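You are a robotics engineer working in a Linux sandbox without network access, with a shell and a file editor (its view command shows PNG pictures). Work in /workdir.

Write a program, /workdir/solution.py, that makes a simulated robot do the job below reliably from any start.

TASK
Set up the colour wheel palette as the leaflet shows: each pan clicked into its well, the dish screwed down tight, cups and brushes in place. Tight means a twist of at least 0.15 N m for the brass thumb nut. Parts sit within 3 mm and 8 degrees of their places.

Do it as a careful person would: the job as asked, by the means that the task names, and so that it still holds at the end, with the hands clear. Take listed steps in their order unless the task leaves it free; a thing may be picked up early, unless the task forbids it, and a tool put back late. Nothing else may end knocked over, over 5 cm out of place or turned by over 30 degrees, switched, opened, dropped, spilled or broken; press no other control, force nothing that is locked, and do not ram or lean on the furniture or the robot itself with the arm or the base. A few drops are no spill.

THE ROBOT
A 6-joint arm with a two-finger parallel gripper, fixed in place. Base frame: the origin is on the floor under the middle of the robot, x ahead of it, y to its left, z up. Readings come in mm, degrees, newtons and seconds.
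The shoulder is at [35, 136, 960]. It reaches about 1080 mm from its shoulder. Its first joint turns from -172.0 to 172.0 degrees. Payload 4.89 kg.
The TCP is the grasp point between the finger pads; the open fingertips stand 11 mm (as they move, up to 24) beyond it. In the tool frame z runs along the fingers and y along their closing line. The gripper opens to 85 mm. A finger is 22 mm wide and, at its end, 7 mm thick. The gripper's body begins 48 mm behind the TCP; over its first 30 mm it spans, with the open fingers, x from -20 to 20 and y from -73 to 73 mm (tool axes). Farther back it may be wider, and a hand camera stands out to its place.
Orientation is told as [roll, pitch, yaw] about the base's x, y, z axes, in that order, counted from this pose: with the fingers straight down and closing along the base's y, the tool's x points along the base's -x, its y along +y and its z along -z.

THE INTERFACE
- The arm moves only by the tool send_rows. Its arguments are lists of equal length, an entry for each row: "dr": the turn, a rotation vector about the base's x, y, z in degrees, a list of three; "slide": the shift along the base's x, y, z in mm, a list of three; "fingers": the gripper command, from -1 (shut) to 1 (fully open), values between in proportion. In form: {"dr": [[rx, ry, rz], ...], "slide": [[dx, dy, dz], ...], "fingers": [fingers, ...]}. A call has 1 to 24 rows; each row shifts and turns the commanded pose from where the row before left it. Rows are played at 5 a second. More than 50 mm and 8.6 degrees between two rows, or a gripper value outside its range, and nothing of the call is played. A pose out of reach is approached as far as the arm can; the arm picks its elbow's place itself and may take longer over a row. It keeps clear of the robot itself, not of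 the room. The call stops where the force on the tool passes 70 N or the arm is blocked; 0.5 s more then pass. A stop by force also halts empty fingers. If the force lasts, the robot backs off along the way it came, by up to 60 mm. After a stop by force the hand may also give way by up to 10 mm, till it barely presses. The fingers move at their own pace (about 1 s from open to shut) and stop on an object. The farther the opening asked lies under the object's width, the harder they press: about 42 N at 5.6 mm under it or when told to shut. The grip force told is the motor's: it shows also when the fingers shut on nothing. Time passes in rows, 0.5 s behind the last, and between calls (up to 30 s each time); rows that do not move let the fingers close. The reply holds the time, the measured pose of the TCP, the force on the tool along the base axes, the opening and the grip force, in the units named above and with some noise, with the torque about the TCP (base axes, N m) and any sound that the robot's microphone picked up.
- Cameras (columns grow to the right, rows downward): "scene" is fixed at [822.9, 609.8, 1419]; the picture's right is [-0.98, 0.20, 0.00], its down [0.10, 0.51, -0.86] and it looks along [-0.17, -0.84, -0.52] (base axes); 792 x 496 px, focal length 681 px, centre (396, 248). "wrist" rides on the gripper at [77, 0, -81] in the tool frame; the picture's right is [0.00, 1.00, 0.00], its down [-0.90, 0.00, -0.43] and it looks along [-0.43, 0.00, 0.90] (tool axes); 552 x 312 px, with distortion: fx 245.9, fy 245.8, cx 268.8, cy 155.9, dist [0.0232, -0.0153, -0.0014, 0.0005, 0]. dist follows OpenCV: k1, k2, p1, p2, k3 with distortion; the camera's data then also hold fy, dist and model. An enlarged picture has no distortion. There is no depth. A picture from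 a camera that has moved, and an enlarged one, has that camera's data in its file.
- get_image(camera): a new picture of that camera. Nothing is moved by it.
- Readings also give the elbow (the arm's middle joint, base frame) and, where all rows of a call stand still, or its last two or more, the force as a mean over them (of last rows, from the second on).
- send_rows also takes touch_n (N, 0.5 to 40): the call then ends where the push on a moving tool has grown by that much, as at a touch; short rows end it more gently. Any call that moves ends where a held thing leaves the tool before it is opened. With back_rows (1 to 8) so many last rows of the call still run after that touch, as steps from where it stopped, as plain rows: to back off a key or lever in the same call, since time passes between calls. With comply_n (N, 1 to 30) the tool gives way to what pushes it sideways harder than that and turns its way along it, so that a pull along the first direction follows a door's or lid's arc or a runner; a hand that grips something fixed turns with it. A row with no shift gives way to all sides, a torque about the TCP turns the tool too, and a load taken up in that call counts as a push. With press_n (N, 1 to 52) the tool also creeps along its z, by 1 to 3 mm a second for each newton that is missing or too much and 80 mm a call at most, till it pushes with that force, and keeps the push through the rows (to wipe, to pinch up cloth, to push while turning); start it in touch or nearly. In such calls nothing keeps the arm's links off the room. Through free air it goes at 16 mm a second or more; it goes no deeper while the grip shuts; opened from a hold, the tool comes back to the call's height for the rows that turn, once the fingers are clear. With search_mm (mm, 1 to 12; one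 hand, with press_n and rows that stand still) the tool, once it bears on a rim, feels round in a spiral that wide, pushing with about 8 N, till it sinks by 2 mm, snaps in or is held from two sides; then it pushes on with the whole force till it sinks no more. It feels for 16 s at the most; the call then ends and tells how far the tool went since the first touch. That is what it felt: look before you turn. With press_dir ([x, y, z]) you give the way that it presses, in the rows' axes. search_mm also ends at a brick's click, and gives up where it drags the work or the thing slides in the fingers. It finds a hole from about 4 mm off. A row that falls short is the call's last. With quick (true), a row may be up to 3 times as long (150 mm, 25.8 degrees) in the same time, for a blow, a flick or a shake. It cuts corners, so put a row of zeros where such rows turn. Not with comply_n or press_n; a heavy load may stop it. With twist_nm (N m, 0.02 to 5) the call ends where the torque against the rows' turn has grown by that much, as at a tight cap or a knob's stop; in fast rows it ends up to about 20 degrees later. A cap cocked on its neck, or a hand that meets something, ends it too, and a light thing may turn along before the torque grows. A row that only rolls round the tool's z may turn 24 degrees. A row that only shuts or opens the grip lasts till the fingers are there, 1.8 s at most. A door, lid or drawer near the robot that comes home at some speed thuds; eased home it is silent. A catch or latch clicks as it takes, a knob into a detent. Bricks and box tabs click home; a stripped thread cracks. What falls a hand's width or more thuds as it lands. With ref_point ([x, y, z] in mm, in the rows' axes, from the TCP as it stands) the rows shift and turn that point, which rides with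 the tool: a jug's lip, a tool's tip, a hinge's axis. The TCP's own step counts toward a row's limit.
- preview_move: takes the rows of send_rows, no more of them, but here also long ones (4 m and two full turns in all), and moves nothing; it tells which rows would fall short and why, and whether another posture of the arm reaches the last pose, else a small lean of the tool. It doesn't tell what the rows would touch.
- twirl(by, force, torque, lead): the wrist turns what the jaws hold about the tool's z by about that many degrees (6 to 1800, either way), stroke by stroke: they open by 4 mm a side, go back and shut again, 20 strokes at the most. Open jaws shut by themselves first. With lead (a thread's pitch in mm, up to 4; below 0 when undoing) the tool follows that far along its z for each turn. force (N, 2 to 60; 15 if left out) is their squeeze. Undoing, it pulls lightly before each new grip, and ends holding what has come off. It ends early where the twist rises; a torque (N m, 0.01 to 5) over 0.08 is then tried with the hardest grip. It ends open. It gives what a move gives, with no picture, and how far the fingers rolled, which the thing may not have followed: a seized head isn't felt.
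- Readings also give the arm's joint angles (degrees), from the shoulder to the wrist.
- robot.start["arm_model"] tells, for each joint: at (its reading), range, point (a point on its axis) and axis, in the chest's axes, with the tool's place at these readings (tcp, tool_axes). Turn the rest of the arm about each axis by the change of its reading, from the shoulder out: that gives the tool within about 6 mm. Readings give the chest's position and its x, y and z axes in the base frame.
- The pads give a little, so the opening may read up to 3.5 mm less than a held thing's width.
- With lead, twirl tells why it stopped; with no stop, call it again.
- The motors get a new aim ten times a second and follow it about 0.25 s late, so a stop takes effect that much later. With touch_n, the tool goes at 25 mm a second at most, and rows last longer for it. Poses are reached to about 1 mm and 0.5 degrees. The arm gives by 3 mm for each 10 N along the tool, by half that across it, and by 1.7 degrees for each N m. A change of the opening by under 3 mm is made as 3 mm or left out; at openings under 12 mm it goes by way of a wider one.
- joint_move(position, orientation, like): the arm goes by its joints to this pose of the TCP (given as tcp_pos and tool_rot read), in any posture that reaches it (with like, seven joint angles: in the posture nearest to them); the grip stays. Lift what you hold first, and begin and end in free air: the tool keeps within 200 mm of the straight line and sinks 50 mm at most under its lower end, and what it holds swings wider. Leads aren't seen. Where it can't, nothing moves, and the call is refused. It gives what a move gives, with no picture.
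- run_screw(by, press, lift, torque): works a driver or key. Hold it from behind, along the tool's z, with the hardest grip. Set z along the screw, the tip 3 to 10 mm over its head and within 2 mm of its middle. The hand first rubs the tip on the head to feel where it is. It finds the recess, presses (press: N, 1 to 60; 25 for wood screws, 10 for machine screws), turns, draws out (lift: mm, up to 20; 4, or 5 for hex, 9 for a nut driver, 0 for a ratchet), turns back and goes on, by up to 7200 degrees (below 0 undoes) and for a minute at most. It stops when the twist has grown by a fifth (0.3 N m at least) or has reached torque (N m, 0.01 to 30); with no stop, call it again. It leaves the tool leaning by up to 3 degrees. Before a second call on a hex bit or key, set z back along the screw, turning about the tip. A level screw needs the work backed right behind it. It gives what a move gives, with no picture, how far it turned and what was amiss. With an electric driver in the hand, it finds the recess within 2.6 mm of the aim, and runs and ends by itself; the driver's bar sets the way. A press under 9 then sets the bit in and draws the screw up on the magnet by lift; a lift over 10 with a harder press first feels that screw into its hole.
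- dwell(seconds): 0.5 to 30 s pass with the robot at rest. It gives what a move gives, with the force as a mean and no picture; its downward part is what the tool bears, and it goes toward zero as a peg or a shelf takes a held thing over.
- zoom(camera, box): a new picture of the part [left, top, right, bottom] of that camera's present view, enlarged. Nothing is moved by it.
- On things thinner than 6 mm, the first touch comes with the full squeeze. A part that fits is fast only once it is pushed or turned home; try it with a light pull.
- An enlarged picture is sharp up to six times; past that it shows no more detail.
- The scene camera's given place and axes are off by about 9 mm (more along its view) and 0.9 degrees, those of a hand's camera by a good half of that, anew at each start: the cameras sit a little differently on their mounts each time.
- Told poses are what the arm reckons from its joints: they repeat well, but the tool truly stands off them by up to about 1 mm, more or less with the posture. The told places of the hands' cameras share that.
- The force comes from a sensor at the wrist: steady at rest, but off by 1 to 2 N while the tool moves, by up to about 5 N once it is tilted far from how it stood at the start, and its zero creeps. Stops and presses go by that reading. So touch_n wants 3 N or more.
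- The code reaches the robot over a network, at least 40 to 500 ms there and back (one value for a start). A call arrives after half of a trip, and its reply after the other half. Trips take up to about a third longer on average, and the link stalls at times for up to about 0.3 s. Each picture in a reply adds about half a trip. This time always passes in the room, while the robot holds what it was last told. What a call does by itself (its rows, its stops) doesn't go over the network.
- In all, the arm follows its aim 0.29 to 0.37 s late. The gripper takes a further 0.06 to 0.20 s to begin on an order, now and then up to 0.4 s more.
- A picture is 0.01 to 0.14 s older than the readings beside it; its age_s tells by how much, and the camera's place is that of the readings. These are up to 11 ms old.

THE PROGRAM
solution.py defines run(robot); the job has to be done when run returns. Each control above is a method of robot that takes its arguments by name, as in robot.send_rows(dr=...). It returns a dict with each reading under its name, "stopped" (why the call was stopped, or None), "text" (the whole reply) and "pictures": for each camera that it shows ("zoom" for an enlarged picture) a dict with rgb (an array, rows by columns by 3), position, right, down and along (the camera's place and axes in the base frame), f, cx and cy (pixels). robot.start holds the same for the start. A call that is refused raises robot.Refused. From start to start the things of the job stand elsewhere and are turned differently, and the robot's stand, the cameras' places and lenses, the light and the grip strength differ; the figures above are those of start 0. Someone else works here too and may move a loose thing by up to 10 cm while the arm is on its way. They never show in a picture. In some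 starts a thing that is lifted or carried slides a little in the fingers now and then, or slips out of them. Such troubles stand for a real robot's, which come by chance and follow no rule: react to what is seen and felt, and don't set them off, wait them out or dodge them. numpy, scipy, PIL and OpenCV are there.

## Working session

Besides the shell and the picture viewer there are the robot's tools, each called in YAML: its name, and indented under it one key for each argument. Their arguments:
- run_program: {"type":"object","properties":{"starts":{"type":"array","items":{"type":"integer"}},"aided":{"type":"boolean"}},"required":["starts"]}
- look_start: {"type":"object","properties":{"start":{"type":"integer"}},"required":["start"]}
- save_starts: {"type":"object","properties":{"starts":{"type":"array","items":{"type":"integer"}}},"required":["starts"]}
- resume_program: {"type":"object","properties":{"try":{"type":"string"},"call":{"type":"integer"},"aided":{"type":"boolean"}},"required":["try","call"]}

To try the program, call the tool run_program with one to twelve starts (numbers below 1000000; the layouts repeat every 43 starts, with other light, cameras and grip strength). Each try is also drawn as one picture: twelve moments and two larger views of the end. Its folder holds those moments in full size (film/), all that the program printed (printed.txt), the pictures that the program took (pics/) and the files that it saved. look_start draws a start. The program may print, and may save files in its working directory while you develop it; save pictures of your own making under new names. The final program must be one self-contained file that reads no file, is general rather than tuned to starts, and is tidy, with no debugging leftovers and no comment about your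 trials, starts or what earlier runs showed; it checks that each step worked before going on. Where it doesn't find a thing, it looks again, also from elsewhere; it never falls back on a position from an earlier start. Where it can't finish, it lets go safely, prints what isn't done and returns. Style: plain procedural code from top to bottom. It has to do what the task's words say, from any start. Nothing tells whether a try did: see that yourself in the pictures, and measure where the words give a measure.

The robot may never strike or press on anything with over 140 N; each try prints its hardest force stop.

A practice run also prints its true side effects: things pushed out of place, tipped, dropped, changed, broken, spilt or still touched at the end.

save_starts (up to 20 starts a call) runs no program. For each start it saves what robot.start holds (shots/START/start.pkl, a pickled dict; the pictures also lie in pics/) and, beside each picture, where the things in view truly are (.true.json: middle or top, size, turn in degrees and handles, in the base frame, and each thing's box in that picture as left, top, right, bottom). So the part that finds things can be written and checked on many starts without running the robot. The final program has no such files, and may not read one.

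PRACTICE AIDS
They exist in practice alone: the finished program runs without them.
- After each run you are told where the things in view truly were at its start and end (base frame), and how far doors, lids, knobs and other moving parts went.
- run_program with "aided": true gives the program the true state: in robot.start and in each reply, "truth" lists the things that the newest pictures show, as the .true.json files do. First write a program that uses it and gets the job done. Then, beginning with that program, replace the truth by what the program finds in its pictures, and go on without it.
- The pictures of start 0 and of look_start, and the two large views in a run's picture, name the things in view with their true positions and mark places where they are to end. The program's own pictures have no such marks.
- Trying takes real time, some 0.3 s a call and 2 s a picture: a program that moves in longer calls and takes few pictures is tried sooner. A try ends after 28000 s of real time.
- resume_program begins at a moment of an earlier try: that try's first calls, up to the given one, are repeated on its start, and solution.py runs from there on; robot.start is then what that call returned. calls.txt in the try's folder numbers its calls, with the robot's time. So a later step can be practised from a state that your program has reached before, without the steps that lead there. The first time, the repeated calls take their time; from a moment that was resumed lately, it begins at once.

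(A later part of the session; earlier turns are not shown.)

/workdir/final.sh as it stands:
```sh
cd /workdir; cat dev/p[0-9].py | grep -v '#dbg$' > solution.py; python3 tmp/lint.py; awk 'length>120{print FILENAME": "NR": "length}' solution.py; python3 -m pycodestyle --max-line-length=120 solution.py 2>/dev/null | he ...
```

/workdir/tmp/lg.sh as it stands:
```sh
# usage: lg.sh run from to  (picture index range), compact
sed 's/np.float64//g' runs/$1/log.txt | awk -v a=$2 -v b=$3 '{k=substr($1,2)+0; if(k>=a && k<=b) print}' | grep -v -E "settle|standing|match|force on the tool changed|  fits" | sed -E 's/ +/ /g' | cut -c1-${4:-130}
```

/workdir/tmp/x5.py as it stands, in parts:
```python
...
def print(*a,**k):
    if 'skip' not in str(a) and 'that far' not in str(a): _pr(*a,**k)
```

run_program:
  starts: [4300,4302,4304,4309,4310,4314,4316,4319,4325,4327,4329,4334]
  aided: false

```text
start 4300: the program ran to its end; ended at 1149 s after 613 calls; force stops 0; side effects: none; picture: runs/035_start4300/film.png
truly, at the start (base frame, mm): palette block middle [732.0, -392.0, 774.0], turned -135.0 degrees; mixing dish middle [634.0, -705.0, 759.0], turned 132.0 degrees; water cup middle [541.0, -477.0, 771.0], turned -135.0 degrees; water cup middle [671.0, -598.0, 771.0], turned 154.0 degrees; short red brush middle [471.0, -604.0, 767.0], turned -135.0 degrees; short blue brush middle [522.0, -548.0, 766.0], turned -135.0 degrees; short green brush middle [493.0, -572.0, 764.0], turned -135.0 degrees; round yellow pan middle [841.0, -117.0, 757.0], turned -129.0 degrees; round orange pan middle [921.0, -82.0, 757.0], turned 39.0 degrees; round red pan middle [1007.0, -322.0, 757.0], turned -128.0 degrees; round pink pan middle [1027.0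, -154.0, 754.0], turned -146.0 degrees; round purple pan middle [930.0, -404.0, 757.0], turned 8.0 degrees; round blue pan middle [647.0, -123.0, 748.0], turned -35.0 degrees; round teal pan middle [854.0, -245.0, 757.0], turned -135.0 degrees; round green pan middle [909.0, -145.0, 757.0], turned 22.0 degrees; round beige pan middle [675.0, -181.0, 748.0], turned -57.0 degrees
truly, at the end (base frame, mm): palette block middle [731.0, -394.0, 774.0], turned -135.0 degrees; mixing dish middle [758.0, -365.0, 787.0], turned 123.0 degrees; water cup middle [657.0, -461.0, 793.0], turned -135.0 degrees; water cup middle [613.0, -417.0, 793.0], turned 154.0 degrees; short red brush middle [733.0, -491.0, 854.0], turned -160.0 degrees; short blue brush middle [714.0, -510.0, 851.0], turned -47.0 degrees; short green brush middle [696.0, -528.0, 848.0], turned -50.0 degrees; round yellow pan middle [813.0, -419.0, 780.0], turned -129.0 degrees; round orange pan middle [779.0, -439.0, 780.0], turned -2.0 degrees; round red pan middle [740.0, -439.0, 780.0], turned -93.0 degrees; round pink pan middle [706.0, -419.0, 780.0], turned -132.0 degrees; round purple pan middle [686.0, -385.0, 780.0], turned 3.0 degrees; round blue pan middle [686.0, -346.0, 780.0], turned -35.0 degrees; round teal pan middle [706.0, -312.0, 780.0], turned -155.0 degrees; round green pan middle [740.0, -292.0, 780.0], turned -7.0 degrees; round beige pan middle [779.0, -292.0, 780.0], turned -87.0 degrees
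real 1077 pics 251
SUMMARY done 19 89 pink pan: it has moved

start 4302: the program ran to its end; ended at 1132 s after 598 calls; force stops 0; side effects: none; picture: runs/035_start4302/film.png
truly, at the start (base frame, mm): palette block middle [696.0, -357.0, 774.0], turned -135.0 degrees; mixing dish middle [546.0, -705.0, 759.0], turned 7.0 degrees; water cup middle [476.0, -362.0, 767.0], turned -25.0 degrees; water cup middle [562.0, -499.0, 771.0], turned -135.0 degrees; short red brush middle [435.0, -568.0, 767.0], turned -135.0 degrees; short blue brush middle [487.0, -512.0, 766.0], turned -135.0 degrees; short green brush middle [458.0, -537.0, 764.0], turned -135.0 degrees; round yellow pan middle [751.0, -149.0, 757.0], turned -12.0 degrees; round orange pan middle [705.0, -54.0, 748.0], turned -48.0 degrees; round red pan middle [1003.0, -291.0, 754.0], turned -117.0 degrees; round pink pan middle [958.0, -166.0, 757.0], turned -16.0 degrees; round purple pan middle [892.0, -359.0, 757.0], turned -109.0 degrees; round blue pan middle [788.0, -106.0, 757.0], turned 14.0 degrees; round teal pan middle [819.0, -209.0, 757.0], turned -135.0 degrees; round green pan middle [850.0, -60.0, 757.0], turned 150.0 degrees; round beige pan middle [566.0, -193.0, 748.0], turned 3.0 degrees
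truly, at the end (base frame, mm): palette block middle [695.0, -357.0, 774.0], turned -135.0 degrees; mixing dish middle [724.0, -328.0, 787.0], turned 18.0 degrees; water cup middle [578.0, -382.0, 793.0], turned -26.0 degrees; water cup middle [623.0, -425.0, 793.0], turned -135.0 degrees; short red brush middle [698.0, -454.0, 854.0], turned -155.0 degrees; short blue brush middle [679.0, -472.0, 851.0], turned -44.0 degrees; short green brush middle [662.0, -492.0, 849.0], turned -44.0 degrees; round yellow pan middle [777.0, -382.0, 780.0], turned -12.0 degrees; round orange pan middle [743.0, -402.0, 780.0], turned 3.0 degrees; round red pan middle [704.0, -402.0, 780.0], turned -43.0 degrees; round pink pan middle [670.0, -382.0, 780.0], turned -51.0 degrees; round purple pan middle [650.0, -348.0, 780.0], turned -100.0 degrees; round blue pan middle [650.0, -309.0, 780.0], turned 14.0 degrees; round teal pan middle [669.0, -275.0, 780.0], turned -154.0 degrees; round green pan middle [703.0, -255.0, 780.0], turned 121.0 degrees; round beige pan middle [743.0, -255.0, 780.0], turned -26.0 degrees
real 1052 pics 237
SUMMARY done 19

start 4304: the program ran to its end; ended at 1085 s after 661 calls; force stops 0; side effects: none; picture: runs/035_start4304/film.png
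truly, at the start (base frame, mm): palette block middle [697.0, -357.0, 774.0], turned -135.0 degrees; mixing dish middle [543.0, -699.0, 759.0], turned 171.0 degrees; water cup middle [506.0, -442.0, 771.0], turned -135.0 degrees; water cup middle [604.0, -542.0, 771.0], turned -102.0 degrees; short red brush middle [435.0, -568.0, 767.0], turned -135.0 degrees; short blue brush middle [487.0, -512.0, 766.0], turned -135.0 degrees; short green brush middle [458.0, -537.0, 764.0], turned -135.0 degrees; round yellow pan middle [544.0, -302.0, 748.0], turned -94.0 degrees; round orange pan middle [546.0, -149.0, 748.0], turned -77.0 degrees; round red pan middle [996.0, -295.0, 754.0], turned -158.0 degrees; round pink pan middle [970.0, -229.0, 757.0], turned -14.0 degrees; round purple pan middle [796.0, -448.0, 757.0], turned -53.0 degrees; round blue pan middle [804.0, -115.0, 757.0], turned 153.0 degrees; round teal pan middle [910.0, -351.0, 757.0], turned 166.0 degrees; round green pan middle [986.0, -137.0, 757.0], turned 31.0 degrees; round beige pan middle [767.0, -145.0, 757.0], turned 46.0 degrees
truly, at the end (base frame, mm): palette block middle [696.0, -358.0, 774.0], turned -135.0 degrees; mixing dish middle [724.0, -330.0, 787.0], turned 166.0 degrees; water cup middle [579.0, -383.0, 793.0], turned -135.0 degrees; water cup middle [622.0, -425.0, 793.0], turned -102.0 degrees; short red brush middle [697.0, -456.0, 854.0], turned -146.0 degrees; short blue brush middle [679.0, -474.0, 851.0], turned -45.0 degrees; short green brush middle [661.0, -493.0, 848.0], turned -46.0 degrees; round yellow pan middle [778.0, -384.0, 780.0], turned -91.0 degrees; round orange pan middle [744.0, -403.0, 780.0], turned -27.0 degrees; round red pan middle [704.0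, -403.0, 780.0], turned 93.0 degrees; round pink pan middle [670.0, -384.0, 780.0], turned -34.0 degrees; round purple pan middle [651.0, -350.0, 780.0], turned -92.0 degrees; round blue pan middle [650.0, -310.0, 780.0], turned 153.0 degrees; round teal pan middle [670.0, -276.0, 780.0], turned 151.0 degrees; round green pan middle [704.0, -256.0, 780.0], turned 38.0 degrees; round beige pan middle [744.0, -256.0, 780.0], turned 37.0 degrees
real 1079 pics 264
SUMMARY done 19 77 red pan: lost

start 4309: the program ran to its end; ended at 1188 s after 690 calls; force stops 0; side effects: none; picture: runs/035_start4309/film.png
truly, at the start (base frame, mm): palette block middle [767.0, -286.0, 774.0], turned -135.0 degrees; mixing dish middle [609.0, -629.0, 759.0], turned -29.0 degrees; water cup middle [576.0, -371.0, 771.0], turned -135.0 degrees; water cup middle [626.0, -438.0, 771.0], turned 26.0 degrees; short red brush middle [506.0, -497.0, 767.0], turned -135.0 degrees; short blue brush middle [558.0, -442.0, 766.0], turned -135.0 degrees; short green brush middle [529.0, -466.0, 764.0], turned -135.0 degrees; round yellow pan middle [952.0, -93.0, 757.0], turned -98.0 degrees; round orange pan middle [934.0, -40.0, 757.0], turned -40.0 degrees; round red pan middle [1112.0, -92.0, 753.0], turned -38.0 degrees; round pink pan middle [1058.0, -173.0, 757.0], turned 88.0 degrees; round purple pan middle [906.0, -363.0, 757.0], turned 45.0 degrees; round blue pan middle [848.0, -95.0, 757.0], turned -31.0 degrees; round teal pan middle [997.0, -242.0, 757.0], turned -104.0 degrees; round green pan middle [1005.0, -8.0, 757.0], turned 94.0 degrees; round beige pan middle [1043.0, -46.0, 757.0], turned 66.0 degrees
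truly, at the end (base frame, mm): palette block middle [761.0, -286.0, 774.0], turned -134.0 degrees; mixing dish middle [788.0, -258.0, 787.0], turned -41.0 degrees; water cup middle [644.0, -312.0, 793.0], turned -135.0 degrees; water cup middle [688.0, -355.0, 793.0], turned 26.0 degrees; short red brush middle [763.0, -384.0, 854.0], turned -155.0 degrees; short blue brush middle [745.0, -402.0, 851.0], turned -60.0 degrees; short green brush middle [727.0, -421.0, 848.0], turned -56.0 degrees; round yellow pan middle [843.0, -311.0, 780.0], turned -97.0 degrees; round orange pan middle [809.0, -331.0, 780.0], turned -79.0 degrees; round red pan middle [770.0, -331.0, 780.0], turned 49.0 degrees; round pink pan middle [736.0, -312.0, 780.0], turned 74.0 degrees; round purple pan middle [715.0, -278.0, 780.0], turned 112.0 degrees; round blue pan middle [715.0, -239.0, 780.0], turned -30.0 degrees; round teal pan middle [734.0, -204.0, 780.0], turned -88.0 degrees; round green pan middle [768.0, -184.0, 780.0], turned 135.0 degrees; round beige pan middle [807.0, -184.0, 780.0], turned 71.0 degrees
real 1152 pics 271
SUMMARY done 19 82 red pan: it sits badly in the fingers

start 4310: the program ran to its end; ended at 1027 s after 669 calls; force stops 0; side effects: none; picture: runs/035_start4310/film.png
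truly, at the start (base frame, mm): palette block middle [645.0, 290.0, 774.0], turned -90.0 degrees; mixing dish middle [815.0, -63.0, 757.0], turned -51.0 degrees; water cup middle [570.0, 95.0, 771.0], turned -90.0 degrees; water cup middle [720.0, 103.0, 771.0], turned -139.0 degrees; short red brush middle [609.0, -44.0, 767.0], turned -90.0 degrees; short blue brush middle [606.0, 32.0, 766.0], turned -90.0 degrees; short green brush middle [603.0, -6.0, 764.0], turned -90.0 degrees; round yellow pan middle [393.0, 372.0, 748.0], turned -94.0 degrees; round orange pan middle [638.0, 658.0, 757.0], turned 39.0 degrees; round red pan middle [719.0, 666.0, 755.0], turned -27.0 degrees; round pink pan middle [787.0, 649.0, 757.0], turned -62.0 degrees; round purple pan middle [800.0, 185.0, 757.0], turned 54.0 degrees; round blue pan middle [678.0, 582.0, 757.0], turned -156.0 degrees; round teal pan middle [627.0, 481.0, 757.0], turned -90.0 degrees; round green pan middle [450.0, 521.0, 748.0], turned 101.0 degrees; round beige pan middle [537.0, 495.0, 757.0], turned 7.0 degrees
truly, at the end (base frame, mm): palette block middle [646.0, 285.0, 774.0], turned -90.0 degrees; mixing dish middle [645.0, 325.0, 787.0], turned -58.0 degrees; water cup middle [580.0, 184.0, 793.0], turned -90.0 degrees; water cup middle [642.0, 185.0, 793.0], turned -139.0 degrees; short red brush middle [716.0, 217.0, 854.0], turned -56.0 degrees; short blue brush middle [716.0, 190.0, 851.0], turned 10.0 degrees; short green brush middle [716.0, 165.0, 848.0], turned -1.0 degrees; round yellow pan middle [721.0, 325.0, 780.0], turned -94.0 degrees; round orange pan middle [711.0, 287.0, 780.0], turned 20.0 degrees; round red pan middle [684.0, 259.0, 780.0], turned -47.0 degrees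; round pink pan middle [646.0, 249.0, 780.0], turned -107.0 degrees; round purple pan middle [608.0, 259.0, 780.0], turned 104.0 degrees; round blue pan middle [580.0, 286.0, 780.0], turned -155.0 degrees; round teal pan middle [569.0, 324.0, 780.0], turned -120.0 degrees; round green pan middle [579.0, 362.0, 780.0], turned 71.0 degrees; round beige pan middle [607.0, 390.0, 780.0], turned -23.0 degrees
real 1037 pics 274
SUMMARY done 19 207 red brush: it doesn't go in; 217 red brush: the hand has no room to put it down

start 4314: the program ran to its end; ended at 1283 s after 820 calls; force stops 0; side effects: none; picture: runs/035_start4314/film.png
truly, at the start (base frame, mm): palette block middle [661.0, -393.0, 774.0], turned -135.0 degrees; mixing dish middle [542.0, -733.0, 759.0], turned -8.0 degrees; water cup middle [430.0, -381.0, 762.0], turned -35.0 degrees; water cup middle [537.0, -537.0, 771.0], turned -78.0 degrees; short red brush middle [400.0, -604.0, 767.0], turned -135.0 degrees; short blue brush middle [451.0, -548.0, 766.0], turned -135.0 degrees; short green brush middle [422.0, -572.0, 764.0], turned -135.0 degrees; round yellow pan middle [750.0, -106.0, 754.0], turned -50.0 degrees; round orange pan middle [688.0, -18.0, 748.0], turned 70.0 degrees; round red pan middle [916.0, -223.0, 757.0], turned -20.0 degrees; round pink pan middle [1034.0, -245.0, 757.0], turned 5.0 degrees; round purple pan middle [857.0, -413.0, 757.0], turned 176.0 degrees; round blue pan middle [840.0, -95.0, 757.0], turned -136.0 degrees; round teal pan middle [878.0, -340.0, 757.0], turned -103.0 degrees; round green pan middle [865.0, -248.0, 757.0], turned -86.0 degrees; round beige pan middle [902.0, -141.0, 757.0], turned -55.0 degrees
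truly, at the end (base frame, mm): palette block middle [655.0, -394.0, 774.0], turned -135.0 degrees; mixing dish middle [682.0, -366.0, 787.0], turned 4.0 degrees; water cup middle [537.0, -418.0, 793.0], turned -35.0 degrees; water cup middle [582.0, -462.0, 793.0], turned -78.0 degrees; short red brush middle [657.0, -491.0, 854.0], turned -156.0 degrees; short blue brush middle [639.0, -510.0, 851.0], turned -41.0 degrees; short green brush middle [620.0, -528.0, 848.0], turned -55.0 degrees; round yellow pan middle [737.0, -418.0, 780.0], turned -52.0 degrees; round orange pan middle [703.0, -438.0, 780.0], turned 131.0 degrees; round red pan middle [664.0, -439.0, 780.0], turned -29.0 degrees; round pink pan middle [629.0, -419.0, 780.0], turned -14.0 degrees; round purple pan middle [609.0, -385.0, 780.0], turned 117.0 degrees; round blue pan middle [609.0, -346.0, 780.0], turned -136.0 degrees; round teal pan middle [629.0, -312.0, 780.0], turned -132.0 degrees; round green pan middle [663.0, -292.0, 780.0], turned -115.0 degrees; round beige pan middle [702.0, -292.0, 780.0], turned -117.0 degrees
real 1268 pics 383
SUMMARY done 19 129 beige pan: it has moved; 151 brown pan: lost

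start 4316: the program ran to its end; ended at 1098 s after 658 calls; force stops 0; side effects: none; picture: runs/035_start4316/film.png
truly, at the start (base frame, mm): palette block middle [696.0, -357.0, 774.0], turned -135.0 degrees; mixing dish middle [579.0, -671.0, 759.0], turned -115.0 degrees; water cup middle [492.0, -437.0, 771.0], turned 97.0 degrees; water cup middle [562.0, -499.0, 771.0], turned -135.0 degrees; short red brush middle [435.0, -568.0, 767.0], turned -135.0 degrees; short blue brush middle [487.0, -512.0, 766.0], turned -135.0 degrees; short green brush middle [458.0, -537.0, 764.0], turned -135.0 degrees; round yellow pan middle [539.0, -190.0, 748.0], turned -24.0 degrees; round orange pan middle [853.0, -125.0, 757.0], turned -149.0 degrees; round red pan middle [1068.0, -225.0, 754.0], turned 19.0 degrees; round pink pan middle [980.0, -292.0, 757.0], turned 56.0 degrees; round purple pan middle [744.0, -528.0, 757.0], turned -119.0 degrees; round blue pan middle [834.0, -24.0, 754.0], turned -5.0 degrees; round teal pan middle [872.0, -400.0, 757.0], turned -86.0 degrees; round green pan middle [933.0, -119.0, 757.0], turned -174.0 degrees; round beige pan middle [653.0, -173.0, 748.0], turned -48.0 degrees
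truly, at the end (base frame, mm): palette block middle [695.0, -357.0, 774.0], turned -135.0 degrees; mixing dish middle [724.0, -329.0, 787.0], turned -115.0 degrees; water cup middle [578.0, -380.0, 793.0], turned 97.0 degrees; water cup middle [622.0, -425.0, 793.0], turned -135.0 degrees; short red brush middle [696.0, -454.0, 854.0], turned -144.0 degrees; short blue brush middle [677.0, -473.0, 851.0], turned -64.0 degrees; short green brush middle [659.0, -491.0, 848.0], turned -44.0 degrees; round yellow pan middle [777.0, -383.0, 780.0], turned -24.0 degrees; round orange pan middle [743.0, -402.0, 780.0], turned -88.0 degrees; round red pan middle [704.0, -402.0, 780.0], turned -108.0 degrees; round pink pan middle [670.0, -382.0, 780.0], turned 17.0 degrees; round purple pan middle [650.0, -348.0, 780.0], turned -69.0 degrees; round blue pan middle [650.0, -309.0, 780.0], turned 10.0 degrees; round teal pan middle [670.0, -275.0, 780.0], turned -86.0 degrees; round green pan middle [704.0, -255.0, 780.0], turned -174.0 degrees; round beige pan middle [744.0, -255.0, 780.0], turned -68.0 degrees
real 1086 pics 279
SUMMARY done 19 176 dish: lost

start 4319: the program ran to its end; ended at 1246 s after 723 calls; force stops 0; side effects: none; picture: runs/035_start4319/film.png
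truly, at the start (base frame, mm): palette block middle [732.0, -392.0, 774.0], turned -135.0 degrees; mixing dish middle [593.0, -763.0, 758.0], turned -104.0 degrees; water cup middle [541.0, -477.0, 771.0], turned -135.0 degrees; water cup middle [721.0, -611.0, 771.0], turned -55.0 degrees; short red brush middle [471.0, -604.0, 767.0], turned -135.0 degrees; short blue brush middle [522.0, -548.0, 766.0], turned -135.0 degrees; short green brush middle [493.0, -572.0, 764.0], turned -135.0 degrees; round yellow pan middle [558.0, -317.0, 748.0], turned 103.0 degrees; round orange pan middle [884.0, -177.0, 757.0], turned 169.0 degrees; round red pan middle [993.0, -118.0, 754.0], turned 144.0 degrees; round pink pan middle [1068.0, -291.0, 755.0], turned -125.0 degrees; round purple pan middle [938.0, -382.0, 757.0], turned 15.0 degrees; round blue pan middle [940.0, -153.0, 757.0], turned -79.0 degrees; round teal pan middle [854.0, -245.0, 757.0], turned -135.0 degrees; round green pan middle [944.0, -238.0, 757.0], turned 138.0 degrees; round beige pan middle [626.0, -184.0, 748.0], turned 75.0 degrees
truly, at the end (base frame, mm): palette block middle [730.0, -391.0, 774.0], turned -135.0 degrees; mixing dish middle [758.0, -363.0, 787.0], turned -106.0 degrees; water cup middle [658.0, -460.0, 793.0], turned -135.0 degrees; water cup middle [613.0, -416.0, 793.0], turned -94.0 degrees; short red brush middle [732.0, -489.0, 854.0], turned -145.0 degrees; short blue brush middle [715.0, -507.0, 851.0], turned -44.0 degrees; short green brush middle [696.0, -526.0, 848.0], turned -55.0 degrees; round yellow pan middle [812.0, -416.0, 780.0], turned 103.0 degrees; round orange pan middle [778.0, -436.0, 780.0], turned 120.0 degrees; round red pan middle [739.0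, -436.0, 780.0], turned 156.0 degrees; round pink pan middle [705.0, -417.0, 780.0], turned -172.0 degrees; round purple pan middle [685.0, -383.0, 780.0], turned -70.0 degrees; round blue pan middle [685.0, -344.0, 780.0], turned -78.0 degrees; round teal pan middle [704.0, -309.0, 780.0], turned -165.0 degrees; round green pan middle [738.0, -289.0, 780.0], turned 63.0 degrees; round beige pan middle [777.0, -289.0, 780.0], turned 46.0 degrees
real 1187 pics 300
SUMMARY done 19 146 beige pan: it has moved

start 4325: the program ran to its end; ended at 1137 s after 693 calls; force stops 0; side effects: none; picture: runs/035_start4325/film.png
truly, at the start (base frame, mm): palette block middle [661.0, -463.0, 774.0], turned -135.0 degrees; mixing dish middle [509.0, -788.0, 759.0], turned -109.0 degrees; water cup middle [470.0, -548.0, 771.0], turned -135.0 degrees; water cup middle [527.0, -605.0, 771.0], turned -135.0 degrees; short red brush middle [400.0, -674.0, 767.0], turned -135.0 degrees; short blue brush middle [451.0, -618.0, 766.0], turned -135.0 degrees; short green brush middle [422.0, -643.0, 764.0], turned -135.0 degrees; round yellow pan middle [503.0, -355.0, 748.0], turned 50.0 degrees; round orange pan middle [708.0, -41.0, 748.0], turned 35.0 degrees; round red pan middle [954.0, -251.0, 757.0], turned 9.0 degrees; round pink pan middle [1041.0, -320.0, 754.0], turned -92.0 degrees; round purple pan middle [891.0, -454.0, 757.0], turned -46.0 degrees; round blue pan middle [732.0, -195.0, 754.0], turned 159.0 degrees; round teal pan middle [783.0, -315.0, 757.0], turned -135.0 degrees; round green pan middle [916.0, -204.0, 757.0], turned -26.0 degrees; round beige pan middle [851.0, -313.0, 757.0], turned -121.0 degrees
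truly, at the end (base frame, mm): palette block middle [661.0, -465.0, 774.0], turned -135.0 degrees; mixing dish middle [689.0, -437.0, 787.0], turned -108.0 degrees; water cup middle [544.0, -489.0, 793.0], turned -135.0 degrees; water cup middle [588.0, -533.0, 793.0], turned -135.0 degrees; short red brush middle [663.0, -562.0, 854.0], turned -156.0 degrees; short blue brush middle [644.0, -581.0, 851.0], turned -98.0 degrees; short green brush middle [626.0, -599.0, 848.0], turned -118.0 degrees; round yellow pan middle [743.0, -491.0, 780.0], turned 60.0 degrees; round orange pan middle [709.0, -510.0, 780.0], turned 85.0 degrees; round red pan middle [670.0, -510.0, 780.0], turned -82.0 degrees; round pink pan middle [636.0, -490.0, 780.0], turned -80.0 degrees; round purple pan middle [616.0, -456.0, 780.0], turned -44.0 degrees; round blue pan middle [616.0, -417.0, 780.0], turned 156.0 degrees; round teal pan middle [636.0, -383.0, 780.0], turned -155.0 degrees; round green pan middle [670.0, -363.0, 780.0], turned -57.0 degrees; round beige pan middle [709.0, -363.0, 780.0], turned -151.0 degrees
real 1112 pics 283
SUMMARY done 19 114 purple pan: lost

start 4327: the program ran to its end; ended at 1452 s after 753 calls; force stops 0; side effects: none; picture: runs/035_start4327/film.png
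truly, at the start (base frame, mm): palette block middle [803.0, -322.0, 774.0], turned -135.0 degrees; mixing dish middle [717.0, -637.0, 759.0], turned 79.0 degrees; water cup middle [612.0, -407.0, 771.0], turned -135.0 degrees; water cup middle [668.0, -463.0, 771.0], turned -135.0 degrees; short red brush middle [541.0, -533.0, 767.0], turned -135.0 degrees; short blue brush middle [593.0, -477.0, 766.0], turned -135.0 degrees; short green brush middle [564.0, -502.0, 764.0], turned -135.0 degrees; round yellow pan middle [959.0, -54.0, 757.0], turned 24.0 degrees; round orange pan middle [742.0, -142.0, 748.0], turned 49.0 degrees; round red pan middle [1042.0, -25.0, 754.0], turned 109.0 degrees; round pink pan middle [1094.0, -81.0, 755.0], turned 20.0 degrees; round purple pan middle [1013.0, -262.0, 757.0], turned -135.0 degrees; round blue pan middle [868.0, -125.0, 757.0], turned 73.0 degrees; round teal pan middle [1004.0, -335.0, 757.0], turned -97.0 degrees; round green pan middle [900.0, 31.0, 748.0], turned -142.0 degrees; round beige pan middle [977.0, -129.0, 757.0], turned -149.0 degrees
truly, at the end (base frame, mm): palette block middle [800.0, -322.0, 774.0], turned -135.0 degrees; mixing dish middle [829.0, -293.0, 787.0], turned 73.0 degrees; water cup middle [683.0, -346.0, 793.0], turned -142.0 degrees; water cup middle [727.0, -390.0, 793.0], turned -135.0 degrees; short red brush middle [802.0, -419.0, 854.0], turned -145.0 degrees; short blue brush middle [784.0, -438.0, 851.0], turned -45.0 degrees; short green brush middle [765.0, -457.0, 848.0], turned -54.0 degrees; round yellow pan middle [882.0, -347.0, 780.0], turned 24.0 degrees; round orange pan middle [848.0, -366.0, 780.0], turned 29.0 degrees; round red pan middle [809.0,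 -367.0, 780.0], turned 116.0 degrees; round pink pan middle [774.0, -347.0, 780.0], turned 167.0 degrees; round purple pan middle [755.0, -313.0, 780.0], turned 175.0 degrees; round blue pan middle [754.0, -274.0, 780.0], turned 53.0 degrees; round teal pan middle [774.0, -240.0, 780.0], turned -42.0 degrees; round green pan middle [808.0, -220.0, 780.0], turned -141.0 degrees; round beige pan middle [847.0, -220.0, 780.0], turned -165.0 degrees
real 1285 pics 328
SUMMARY done 19 137 pink pan: lost

start 4329: the program ran to its end; ended at 1038 s after 633 calls; force stops 0; side effects: none; picture: runs/035_start4329/film.png
truly, at the start (base frame, mm): palette block middle [697.0, -357.0, 774.0], turned -135.0 degrees; mixing dish middle [571.0, -689.0, 759.0], turned -145.0 degrees; water cup middle [506.0, -442.0, 771.0], turned -135.0 degrees; water cup middle [562.0, -499.0, 771.0], turned -135.0 degrees; short red brush middle [435.0, -568.0, 767.0], turned -135.0 degrees; short blue brush middle [487.0, -512.0, 766.0], turned -135.0 degrees; short green brush middle [458.0, -537.0, 764.0], turned -135.0 degrees; round yellow pan middle [628.0, -160.0, 748.0], turned 23.0 degrees; round orange pan middle [779.0, -92.0, 757.0], turned -81.0 degrees; round red pan middle [1036.0, -257.0, 754.0], turned -116.0 degrees; round pink pan middle [950.0, -253.0, 757.0], turned -135.0 degrees; round purple pan middle [890.0, -295.0, 757.0], turned 122.0 degrees; round blue pan middle [764.0, -10.0, 748.0], turned 9.0 degrees; round teal pan middle [819.0, -209.0, 757.0], turned -135.0 degrees; round green pan middle [914.0, -179.0, 757.0], turned -149.0 degrees; round beige pan middle [920.0, -103.0, 757.0], turned -32.0 degrees
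truly, at the end (base frame, mm): palette block middle [688.0, -352.0, 774.0], turned -134.0 degrees; mixing dish middle [716.0, -324.0, 787.0], turned -155.0 degrees; water cup middle [572.0, -378.0, 793.0], turned -135.0 degrees; water cup middle [616.0, -421.0, 793.0], turned -135.0 degrees; short red brush middle [692.0, -450.0, 854.0], turned -144.0 degrees; short blue brush middle [673.0, -468.0, 851.0], turned -43.0 degrees; short green brush middle [656.0, -487.0, 848.0], turned -56.0 degrees; round yellow pan middle [771.0, -376.0, 780.0], turned 24.0 degrees; round orange pan middle [737.0, -396.0, 780.0], turned -149.0 degrees; round red pan middle [698.0, -397.0, 780.0], turned -40.0 degrees; round pink pan middle [663.0, -378.0, 780.0], turned -169.0 degrees; round purple pan middle [643.0, -344.0, 780.0], turned 53.0 degrees; round blue pan middle [642.0, -305.0, 780.0], turned 10.0 degrees; round teal pan middle [661.0, -270.0, 780.0], turned -164.0 degrees; round green pan middle [695.0, -250.0, 780.0], turned -178.0 degrees; round beige pan middle [734.0, -249.0, 780.0], turned -61.0 degrees
real 1090 pics 263
SUMMARY done 19

start 4334: the program ran to its end; ended at 1191 s after 644 calls; force stops 0; side effects: none; picture: runs/035_start4334/film.png
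truly, at the start (base frame, mm): palette block middle [645.0, 290.0, 774.0], turned -90.0 degrees; mixing dish middle [798.0, -71.0, 759.0], turned 98.0 degrees; water cup middle [570.0, 95.0, 771.0], turned -90.0 degrees; water cup middle [788.0, 147.0, 771.0], turned -96.0 degrees; short red brush middle [610.0, -44.0, 767.0], turned -90.0 degrees; short blue brush middle [606.0, 32.0, 766.0], turned -90.0 degrees; short green brush middle [603.0, -6.0, 764.0], turned -90.0 degrees; round yellow pan middle [555.0, 541.0, 757.0], turned 95.0 degrees; round orange pan middle [641.0, 530.0, 757.0], turned -107.0 degrees; round red pan middle [751.0, 633.0, 757.0], turned 70.0 degrees; round pink pan middle [812.0, 599.0, 754.0], turned -52.0 degrees; round purple pan middle [794.0, 421.0, 757.0], turned 149.0 degrees; round blue pan middle [506.0, 263.0, 754.0], turned 167.0 degrees; round teal pan middle [662.0, 467.0, 757.0], turned -163.0 degrees; round green pan middle [608.0, 598.0, 757.0], turned 104.0 degrees; round beige pan middle [519.0, 594.0, 757.0], turned 15.0 degrees
truly, at the end (base frame, mm): palette block middle [645.0, 290.0, 774.0], turned -90.0 degrees; mixing dish middle [645.0, 330.0, 787.0], turned 89.0 degrees; water cup middle [641.0, 189.0, 793.0], turned -90.0 degrees; water cup middle [579.0, 190.0, 793.0], turned -57.0 degrees; short red brush middle [714.0, 222.0, 854.0], turned -110.0 degrees; short blue brush middle [715.0, 195.0, 851.0], turned 0.0 degrees; short green brush middle [713.0, 169.0, 849.0], turned -4.0 degrees; round yellow pan middle [721.0, 329.0, 780.0], turned 101.0 degrees; round orange pan middle [710.0, 291.0, 780.0], turned -87.0 degrees; round red pan middle [682.0, 264.0, 780.0], turned 104.0 degrees;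 round pink pan middle [644.0, 254.0, 780.0], turned -50.0 degrees; round purple pan middle [606.0, 264.0, 780.0], turned -161.0 degrees; round blue pan middle [579.0, 292.0, 780.0], turned 167.0 degrees; round teal pan middle [569.0, 330.0, 780.0], turned -163.0 degrees; round green pan middle [579.0, 368.0, 780.0], turned 84.0 degrees; round beige pan middle [607.0, 395.0, 780.0], turned -34.0 degrees
real 1152 pics 262
SUMMARY done 19 59 yellow pan: lost; 75 yellow pan: it has moved
```

```bash
cd /workdir && for s in 4302 4334; do grep -E "green brush|straight" runs/035_start$s/log.txt | sed 's/np.float64//g; s/  */ /g' | grep -v -E "note|pick" | cut -c1-100 | tail -12; echo; done; sh tmp/lg.sh 035_start4310 199 211 100 | grep -v -E " end |STOP" | head -24
```

```text
[213 1054] inspect green brush [295.6 -14.3 764.4] tilt 90 sup 0.88
[215 1081] lower green brush [0.2 0.1 1. ] False [0.3, -1.8, 1.5]
[218 1092] inspect green brush [119.8 70.8 876. ] tilt 1 sup 0.67
[218 1092] DONE green brush 0.8
[237 1127] inspect green brush [119.7 71.3 875.9] tilt 0 sup 0.68
[237 1127] DONE green brush 1.3

[229 1083] inspect green brush [295.8 -12.3 763.9] tilt 90 sup 0.94
[231 1109] lower green brush [-0.2 -0.7 -1.1] False [0.5, -1.1, -3.3]
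[234 1120] inspect green brush [120.3 66.1 874.8] tilt 2 sup 0.71
[240 1140] straight [-0.2 0.3 -2.3] [0.4, -1.7, -3.9]
[243 1151] inspect green brush [120.6 68.5 875.1] tilt 1 sup 0.71
[243 1151] DONE green brush 1.6
[262 1187] inspect green brush [120.3 68.5 874.9] tilt 2 sup 0.7
[262 1187] DONE green brush 1.5

[199 771] two [0.7, 0.71]
[199 771] inspect red brush [332. -13.1 766.2] tilt 90 sup 0.71
[199 771] pick red brush lean 60 tilt 30 at [332. -36. 780.] open 24.0 depth 23
[200 776] still [ 0.6 0.6 -0. ] 0.69
[200 781] weight 1.6
[201 786] slide [-2. 0.3 -0. ] 0.0 0.0
[201 789] lower red brush [-0.2 -0.1 16.5] False [1.2, 1.6, 5.3]
[202 790] slide [ 1.2 -0.2 0.7] 0.0 0.0
[202 793] lower red brush [-0.6 0.4 19.1] False [1.9, 0.9, 4.5]
[203 795] slide [ 1. -0.2 -0. ] 0.0 0.0
[203 799] lower red brush [ 1.1 -0.1 16.5] False [3.2, -1.0, 3.8]
[204 800] slide [ 1.1 -0.2 0.2] 0.0 0.0
[204 803] lower red brush [-0.1 -1.1 16.6] False [0.2, -0.6, 3.4]
[205 804] slide [ 1.4 -0.3 0.4] 0.0 0.0
[205 807] lower red brush [ 0.3 0.8 17.1] False [3.2, 4.9, 3.2]
[206 809] slide [-0.3 0.1 -0. ] 0.0 0.0
[206 811] lower red brush [-0.3 0. 21.4] False [1.6, 1.8, 5.5]
[207 813] slide [-0.2 0. 0.1] 0.0 0.0
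[207 816] lower red brush [-0.1 -0.3 21.2] False [1.6, 1.6, 6.3]
[207 817] TROUBLE red brush it doesn't go in
[207 817] aside red brush [329. -38. 780.] tilt 30
[210 832] two [0.7, 0.7]
[210 832] inspect red brush [332. -12.8 766. ] tilt 90 sup 0.7
```

```bash
cd /workdir && sh final.sh && md5sum solution.py && grep -n "print(" solution.py
```

```text
unused top: set()
no doc: ['unit', 'angle_between', 'bearing', 'kind_of', 'middle_of', 'as_balls']
1763 solution.py
e2ba0263ffa4edf08ea43fc3e3f5857e  solution.py
1759:        print(f'The work was broken off: {trouble}.')
1763:            print(f'The {name} is not in place: {reasons[name]}.')
```

run_program:
  starts: [37,38,39,40,41,42]
  aided: false

```text
start 37: the program ran to its end; ended at 1120 s after 618 calls; force stops 0; side effects: none; picture: runs/036_start37/film.png
truly, at the start (base frame, mm): palette block middle [645.0, 140.0, 774.0], turned -90.0 degrees; mixing dish middle [796.0, -155.0, 759.0], turned 44.0 degrees; water cup middle [570.0, -55.0, 771.0], turned -90.0 degrees; water cup middle [650.0, -55.0, 771.0], turned -90.0 degrees; short red brush middle [609.0, -194.0, 767.0], turned -90.0 degrees; short blue brush middle [606.0, -118.0, 766.0], turned -90.0 degrees; short green brush middle [603.0, -156.0, 764.0], turned -90.0 degrees; round yellow pan middle [457.0, 279.0, 748.0], turned -55.0 degrees; round orange pan middle [674.0, 425.0, 757.0], turned -125.0 degrees; round red pan middle [669.0, 517.0, 755.0], turned -162.0 degrees; round pink pan middle [815.0, 513.0, 754.0], turned 170.0 degrees; round purple pan middle [788.0, 338.0, 757.0], turned -150.0 degrees; round blue pan middle [593.0, 502.0, 757.0], turned 76.0 degrees; round teal pan middle [627.0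, 331.0, 757.0], turned -90.0 degrees; round green pan middle [556.0, 340.0, 757.0], turned -177.0 degrees; round beige pan middle [591.0, 400.0, 757.0], turned 89.0 degrees
truly, at the end (base frame, mm): palette block middle [641.0, 136.0, 774.0], turned -90.0 degrees; mixing dish middle [641.0, 176.0, 787.0], turned 33.0 degrees; water cup middle [575.0, 36.0, 793.0], turned -90.0 degrees; water cup middle [638.0, 36.0, 793.0], turned -90.0 degrees; short red brush middle [712.0, 69.0, 854.0], turned -100.0 degrees; short blue brush middle [712.0, 42.0, 851.0], turned -9.0 degrees; short green brush middle [713.0, 17.0, 848.0], turned 1.0 degrees; round yellow pan middle [717.0, 176.0, 780.0], turned -55.0 degrees; round orange pan middle [707.0, 138.0, 780.0], turned -75.0 degrees; round red pan middle [679.0, 110.0, 780.0], turned 142.0 degrees; round pink pan middle [641.0, 100.0, 780.0], turned 170.0 degrees; round purple pan middle [603.0, 110.0, 780.0], turned 131.0 degrees; round blue pan middle [575.0, 138.0, 780.0], turned 76.0 degrees; round teal pan middle [565.0, 175.0, 780.0], turned -119.0 degrees; round green pan middle [575.0, 214.0, 780.0], turned 154.0 degrees; round beige pan middle [603.0, 242.0, 780.0], turned 110.0 degrees

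start 38: the program ran to its end; ended at 964 s after 620 calls; force stops 0; side effects: none; picture: runs/036_start38/film.png
truly, at the start (base frame, mm): palette block middle [661.0, -463.0, 774.0], turned -135.0 degrees; mixing dish middle [513.0, -816.0, 759.0], turned 16.0 degrees; water cup middle [470.0, -548.0, 771.0], turned -135.0 degrees; water cup middle [527.0, -605.0, 771.0], turned -135.0 degrees; short red brush middle [400.0, -674.0, 767.0], turned -135.0 degrees; short blue brush middle [451.0, -618.0, 766.0], turned -135.0 degrees; short green brush middle [422.0, -643.0, 764.0], turned -135.0 degrees; round yellow pan middle [462.0, -313.0, 748.0], turned -154.0 degrees; round orange pan middle [665.0, -138.0, 748.0], turned -74.0 degrees; round red pan middle [1012.0, -334.0, 757.0], turned -141.0 degrees; round pink pan middle [928.0, -368.0, 757.0], turned 138.0 degrees; round purple pan middle [867.0, -448.0, 757.0], turned -143.0 degrees; round blue pan middle [512.0, -359.0, 748.0], turned -11.0 degrees; round teal pan middle [783.0, -315.0, 757.0], turned -135.0 degrees; round green pan middle [868.0, -161.0, 757.0], turned -5.0 degrees; round beige pan middle [651.0, -242.0, 748.0], turned 63.0 degrees
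truly, at the end (base frame, mm): palette block middle [660.0, -463.0, 774.0], turned -135.0 degrees; mixing dish middle [689.0, -435.0, 787.0], turned 6.0 degrees; water cup middle [542.0, -487.0, 793.0], turned -135.0 degrees; water cup middle [587.0, -531.0, 793.0], turned -135.0 degrees; short red brush middle [661.0, -561.0, 854.0], turned -158.0 degrees; short blue brush middle [643.0, -579.0, 851.0], turned -39.0 degrees; short green brush middle [625.0, -597.0, 848.0], turned -56.0 degrees; round yellow pan middle [742.0, -488.0, 780.0], turned -154.0 degrees; round orange pan middle [708.0, -508.0, 780.0], turned -23.0 degrees; round red pan middle [668.0, -508.0, 780.0], turned -127.0 degrees; round pink pan middle [634.0, -488.0, 780.0], turned 129.0 degrees; round purple pan middle [615.0, -454.0, 780.0], turned -142.0 degrees; round blue pan middle [615.0, -415.0, 780.0], turned -31.0 degrees; round teal pan middle [634.0, -381.0, 780.0], turned -175.0 degrees; round green pan middle [669.0, -361.0, 780.0], turned -25.0 degrees; round beige pan middle [708.0, -361.0, 780.0], turned 34.0 degrees

start 39: the program ran to its end; ended at 1113 s after 676 calls; force stops 0; side effects: none; picture: runs/036_start39/film.png
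truly, at the start (base frame, mm): palette block middle [645.0, 190.0, 774.0], turned -90.0 degrees; mixing dish middle [771.0, -102.0, 759.0], turned -97.0 degrees; water cup middle [570.0, -5.0, 771.0], turned -90.0 degrees; water cup middle [650.0, -5.0, 771.0], turned -90.0 degrees; short red brush middle [610.0, -144.0, 767.0], turned -90.0 degrees; short blue brush middle [607.0, -68.0, 766.0], turned -90.0 degrees; short green brush middle [604.0, -106.0, 764.0], turned -90.0 degrees; round yellow pan middle [505.0, 324.0, 754.0], turned -59.0 degrees; round orange pan middle [614.0, 491.0, 757.0], turned -22.0 degrees; round red pan middle [784.0, 536.0, 757.0], turned -86.0 degrees; round pink pan middle [802.0, 459.0, 757.0], turned 161.0 degrees; round purple pan middle [789.0, 305.0, 757.0], turned 130.0 degrees; round blue pan middle [431.0, 244.0, 748.0], turned 47.0 degrees; round teal pan middle [789.0, 244.0, 757.0], turned -80.0 degrees; round green pan middle [694.0, 481.0, 757.0], turned -61.0 degrees; round beige pan middle [366.0, 295.0, 748.0], turned -23.0 degrees
truly, at the end (base frame, mm): palette block middle [639.0, 186.0, 774.0], turned -89.0 degrees; mixing dish middle [640.0, 226.0, 787.0], turned -96.0 degrees; water cup middle [575.0, 85.0, 793.0], turned -90.0 degrees; water cup middle [637.0, 86.0, 793.0], turned -90.0 degrees; short red brush middle [710.0, 119.0, 854.0], turned -101.0 degrees; short blue brush middle [710.0, 93.0, 851.0], turned -27.0 degrees; short green brush middle [712.0, 67.0, 848.0], turned -10.0 degrees; round yellow pan middle [715.0, 227.0, 780.0], turned -58.0 degrees; round orange pan middle [705.0, 189.0, 780.0], turned -3.0 degrees; round red pan middle [678.0, 161.0, 780.0], turned -59.0 degrees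; round pink pan middle [640.0, 150.0, 780.0], turned -167.0 degrees; round purple pan middle [602.0, 159.0, 780.0], turned 151.0 degrees; round blue pan middle [574.0, 187.0, 780.0], turned 48.0 degrees; round teal pan middle [563.0, 225.0, 780.0], turned -80.0 degrees; round green pan middle [572.0, 263.0, 780.0], turned -60.0 degrees; round beige pan middle [600.0, 291.0, 780.0], turned -42.0 degrees

start 40: the program ran to its end; ended at 1068 s after 643 calls; force stops 0; side effects: none; picture: runs/036_start40/film.png
truly, at the start (base frame, mm): palette block middle [590.0, -393.0, 774.0], turned -135.0 degrees; mixing dish middle [428.0, -802.0, 755.0], turned 95.0 degrees; water cup middle [399.0, -477.0, 771.0], turned -135.0 degrees; water cup middle [456.0, -534.0, 771.0], turned -135.0 degrees; short red brush middle [329.0, -604.0, 767.0], turned -135.0 degrees; short blue brush middle [381.0, -548.0, 766.0], turned -135.0 degrees; short green brush middle [352.0, -572.0, 764.0], turned -135.0 degrees; round yellow pan middle [640.0, 37.0, 748.0], turned 124.0 degrees; round orange pan middle [597.0, -190.0, 754.0], turned 65.0 degrees; round red pan middle [882.0, -148.0, 754.0], turned 19.0 degrees; round pink pan middle [852.0, -340.0, 757.0], turned 98.0 degrees; round purple pan middle [685.0, -506.0, 757.0], turned 74.0 degrees; round blue pan middle [663.0, -123.0, 754.0], turned 34.0 degrees; round teal pan middle [751.0, -451.0, 757.0], turned 34.0 degrees; round green pan middle [766.0, -232.0, 757.0], turned 11.0 degrees; round beige pan middle [788.0, -106.0, 757.0], turned 114.0 degrees
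truly, at the end (base frame, mm): palette block middle [589.0, -390.0, 774.0], turned -135.0 degrees; mixing dish middle [617.0, -362.0, 787.0], turned 105.0 degrees; water cup middle [471.0, -414.0, 793.0], turned -135.0 degrees; water cup middle [516.0, -458.0, 793.0], turned -135.0 degrees; short red brush middle [591.0, -488.0, 854.0], turned -155.0 degrees; short blue brush middle [572.0, -506.0, 851.0], turned -56.0 degrees; short green brush middle [554.0, -525.0, 848.0], turned -54.0 degrees; round yellow pan middle [671.0, -416.0, 780.0], turned 124.0 degrees; round orange pan middle [637.0, -435.0, 780.0], turned 119.0 degrees; round red pan middle [598.0, -436.0, 780.0], turned 2.0 degrees; round pink pan middle [564.0, -416.0, 780.0], turned 29.0 degrees; round purple pan middle [544.0, -382.0, 780.0], turned 129.0 degrees; round blue pan middle [544.0, -343.0, 780.0], turned 14.0 degrees; round teal pan middle [563.0, -308.0, 780.0], turned 34.0 degrees; round green pan middle [597.0, -289.0, 780.0], turned 11.0 degrees; round beige pan middle [637.0, -289.0, 780.0], turned 85.0 degrees

start 41: the program ran to its end; ended at 1183 s after 649 calls; force stops 0; side effects: none; picture: runs/036_start41/film.png
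truly, at the start (base frame, mm): palette block middle [767.0, -286.0, 774.0], turned -135.0 degrees; mixing dish middle [667.0, -600.0, 759.0], turned 30.0 degrees; water cup middle [557.0, -365.0, 771.0], turned -45.0 degrees; water cup middle [645.0, -420.0, 771.0], turned 45.0 degrees; short red brush middle [506.0, -497.0, 767.0], turned -135.0 degrees; short blue brush middle [558.0, -442.0, 766.0], turned -135.0 degrees; short green brush middle [529.0, -466.0, 764.0], turned -135.0 degrees; round yellow pan middle [680.0, -145.0, 748.0], turned -45.0 degrees; round orange pan middle [921.0, -95.0, 757.0], turned 27.0 degrees; round red pan middle [1091.0, -112.0, 757.0], turned 28.0 degrees; round pink pan middle [1033.0, -196.0, 757.0], turned -154.0 degrees; round purple pan middle [957.0, -197.0, 757.0], turned -133.0 degrees; round blue pan middle [890.0, 31.0, 754.0], turned 103.0 degrees; round teal pan middle [890.0, -139.0, 757.0], turned -135.0 degrees; round green pan middle [716.0, 14.0, 748.0], turned -9.0 degrees; round beige pan middle [1026.0, -42.0, 757.0], turned -176.0 degrees
truly, at the end (base frame, mm): palette block middle [764.0, -287.0, 774.0], turned -135.0 degrees; mixing dish middle [792.0, -260.0, 787.0], turned 41.0 degrees; water cup middle [647.0, -311.0, 793.0], turned -45.0 degrees; water cup middle [690.0, -355.0, 793.0], turned 45.0 degrees; short red brush middle [766.0, -385.0, 854.0], turned -144.0 degrees; short blue brush middle [747.0, -403.0, 851.0], turned -42.0 degrees; short green brush middle [729.0, -422.0, 848.0], turned -50.0 degrees; round yellow pan middle [846.0, -313.0, 780.0], turned -45.0 degrees; round orange pan middle [812.0, -332.0, 780.0], turned -32.0 degrees; round red pan middle [773.0, -332.0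, 780.0], turned 33.0 degrees; round pink pan middle [738.0, -313.0, 780.0], turned -154.0 degrees; round purple pan middle [719.0, -278.0, 780.0], turned -152.0 degrees; round blue pan middle [719.0, -239.0, 780.0], turned 107.0 degrees; round teal pan middle [739.0, -205.0, 780.0], turned -155.0 degrees; round green pan middle [773.0, -185.0, 780.0], turned -39.0 degrees; round beige pan middle [812.0, -186.0, 780.0], turned -143.0 degrees

start 42: the program ran to its end; ended at 1197 s after 663 calls; force stops 0; side effects: none; picture: runs/036_start42/film.png
truly, at the start (base frame, mm): palette block middle [661.0, -463.0, 774.0], turned -135.0 degrees; mixing dish middle [559.0, -894.0, 750.0], turned 78.0 degrees; water cup middle [470.0, -548.0, 771.0], turned -135.0 degrees; water cup middle [583.0, -665.0, 771.0], turned -29.0 degrees; short red brush middle [400.0, -674.0, 767.0], turned -135.0 degrees; short blue brush middle [451.0, -618.0, 766.0], turned -135.0 degrees; short green brush middle [422.0, -643.0, 764.0], turned -135.0 degrees; round yellow pan middle [522.0, -313.0, 748.0], turned -8.0 degrees; round orange pan middle [916.0, -199.0, 757.0], turned -103.0 degrees; round red pan middle [1016.0, -329.0, 757.0], turned -56.0 degrees; round pink pan middle [953.0, -291.0, 757.0], turned 36.0 degrees; round purple pan middle [807.0, -520.0, 757.0], turned 32.0 degrees; round blue pan middle [871.0, -315.0, 757.0], turned -135.0 degrees; round teal pan middle [783.0, -315.0, 757.0], turned -135.0 degrees; round green pan middle [798.0, -147.0, 757.0], turned 24.0 degrees; round beige pan middle [662.0, -265.0, 754.0], turned 70.0 degrees
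truly, at the end (base frame, mm): palette block middle [659.0, -463.0, 774.0], turned -135.0 degrees; mixing dish middle [687.0, -434.0, 787.0], turned 61.0 degrees; water cup middle [586.0, -531.0, 793.0], turned -135.0 degrees; water cup middle [542.0, -487.0, 793.0], turned -29.0 degrees; short red brush middle [661.0, -561.0, 854.0], turned -157.0 degrees; short blue brush middle [643.0, -579.0, 851.0], turned -44.0 degrees; short green brush middle [624.0, -598.0, 848.0], turned -51.0 degrees; round yellow pan middle [741.0, -488.0, 780.0], turned -10.0 degrees; round orange pan middle [707.0, -508.0, 780.0], turned -163.0 degrees; round red pan middle [668.0, -508.0, 780.0], turned -32.0 degrees; round pink pan middle [634.0, -488.0, 780.0], turned 46.0 degrees; round purple pan middle [614.0, -454.0, 780.0], turned 47.0 degrees; round blue pan middle [614.0, -415.0, 780.0], turned -135.0 degrees; round teal pan middle [634.0, -381.0, 780.0], turned -154.0 degrees; round green pan middle [668.0, -361.0, 780.0], turned -6.0 degrees; round beige pan middle [707.0, -361.0, 780.0], turned 72.0 degrees
```

```bash
cd /workdir && cat > tmp/fin.py <<'E'
import numpy as np,sys
H=[(-40,0,787),None,None,(68,70,854),(94,70,851),(120,70,848)]+[(-40+76*np.sin(i*np.pi/6),76*np.cos(i*np.pi/6),780) for i in range(9)]
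for line in open(sys.argv[1]):
    v=list(map(float,line.split())); s,b,yaw=int(v[0]),np.array(v[1:3]),np.radians(v[3]); P=np.array(v[4:]).reshape(-1,3)
    c,sn=np.cos(yaw),np.sin(yaw); K=np.c_[(P[:,:2]-b)@np.array([[c,-sn],[sn,c]]),P[:,2]]
    h=list(H); h[1],h[2]=((100,-4,793),(100,-66,793))[::1 if K[1,1]>K[2,1] else -1]
    d=np.linalg.norm(K-np.array(h),axis=1); print(s,'dish %.1f cups %.1f brushes %.1f pans %.1f'%(d[0],d[1:3].max(),d[3:6].max(),d[6:].max()))
E
cat > tmp/f1.txt <<'E'
37 641 136 -90 641 176 787 575 36 793 638 36 793 712 69 854 712 42 851 713 17 848 717 176 780 707 138 780 679 110 780 641 100 780 603 110 780 575 138 780 565 175 780 575 214 780 603 242 780
38 660 -463 -135 689 -435 787 542 -487 793 587 -531 793 661 -561 854 643 -579 851 625 -597 848 742 -488 780 708 -508 780 668 -508 780 634 -488 780 615 -454 780 615 -415 780 634 -381 780 669 -361 780 708 -361 780
39 639 186 -89 640 226 787 575 85 793 637 86 793 710 119 854 710 93 851 712 67 848 715 227 780 705 189 780 678 161 780 640 150 780 602 159 780 574 187 780 563 225 780 572 263 780 600 291 780
40 589 -390 -135 617 -362 787 471 -414 793 516 -458 793 591 -488 854 572 -506 851 554 -525 848 671 -416 780 637 -435 780 598 -436 780 564 -416 780 544 -382 780 544 -343 780 563 -308 780 597 -289 780 637 -289 780
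41 764 -287 -135 792 -260 787 647 -311 793 690 -355 793 766 -385 854 747 -403 851 729 -422 848 846 -313 780 812 -332 780 773 -332 780 738 -313 780 719 -278 780 719 -239 780 739 -205 780 773 -185 780 812 -186 780
42 659 -463 -135 687 -434 787 586 -531 793 542 -487 793 661 -561 854 643 -579 851 624 -598 848 741 -488 780 707 -508 780 668 -508 780 634 -488 780 614 -454 780 614 -415 780 634 -381 780 668 -361 780 707 -361 780
E
python3 tmp/fin.py tmp/f1.txt
```

```text
37 dish 0.0 cups 1.0 brushes 2.2 pans 1.0
38 dish 0.8 cups 0.6 brushes 0.6 pans 0.7
39 dish 1.7 cups 0.3 brushes 0.9 pans 0.9
40 dish 0.4 cups 0.6 brushes 0.7 pans 1.0
41 dish 1.3 cups 0.5 brushes 0.7 pans 0.8
42 dish 0.8 cups 0.6 brushes 1.0 pans 0.6
```

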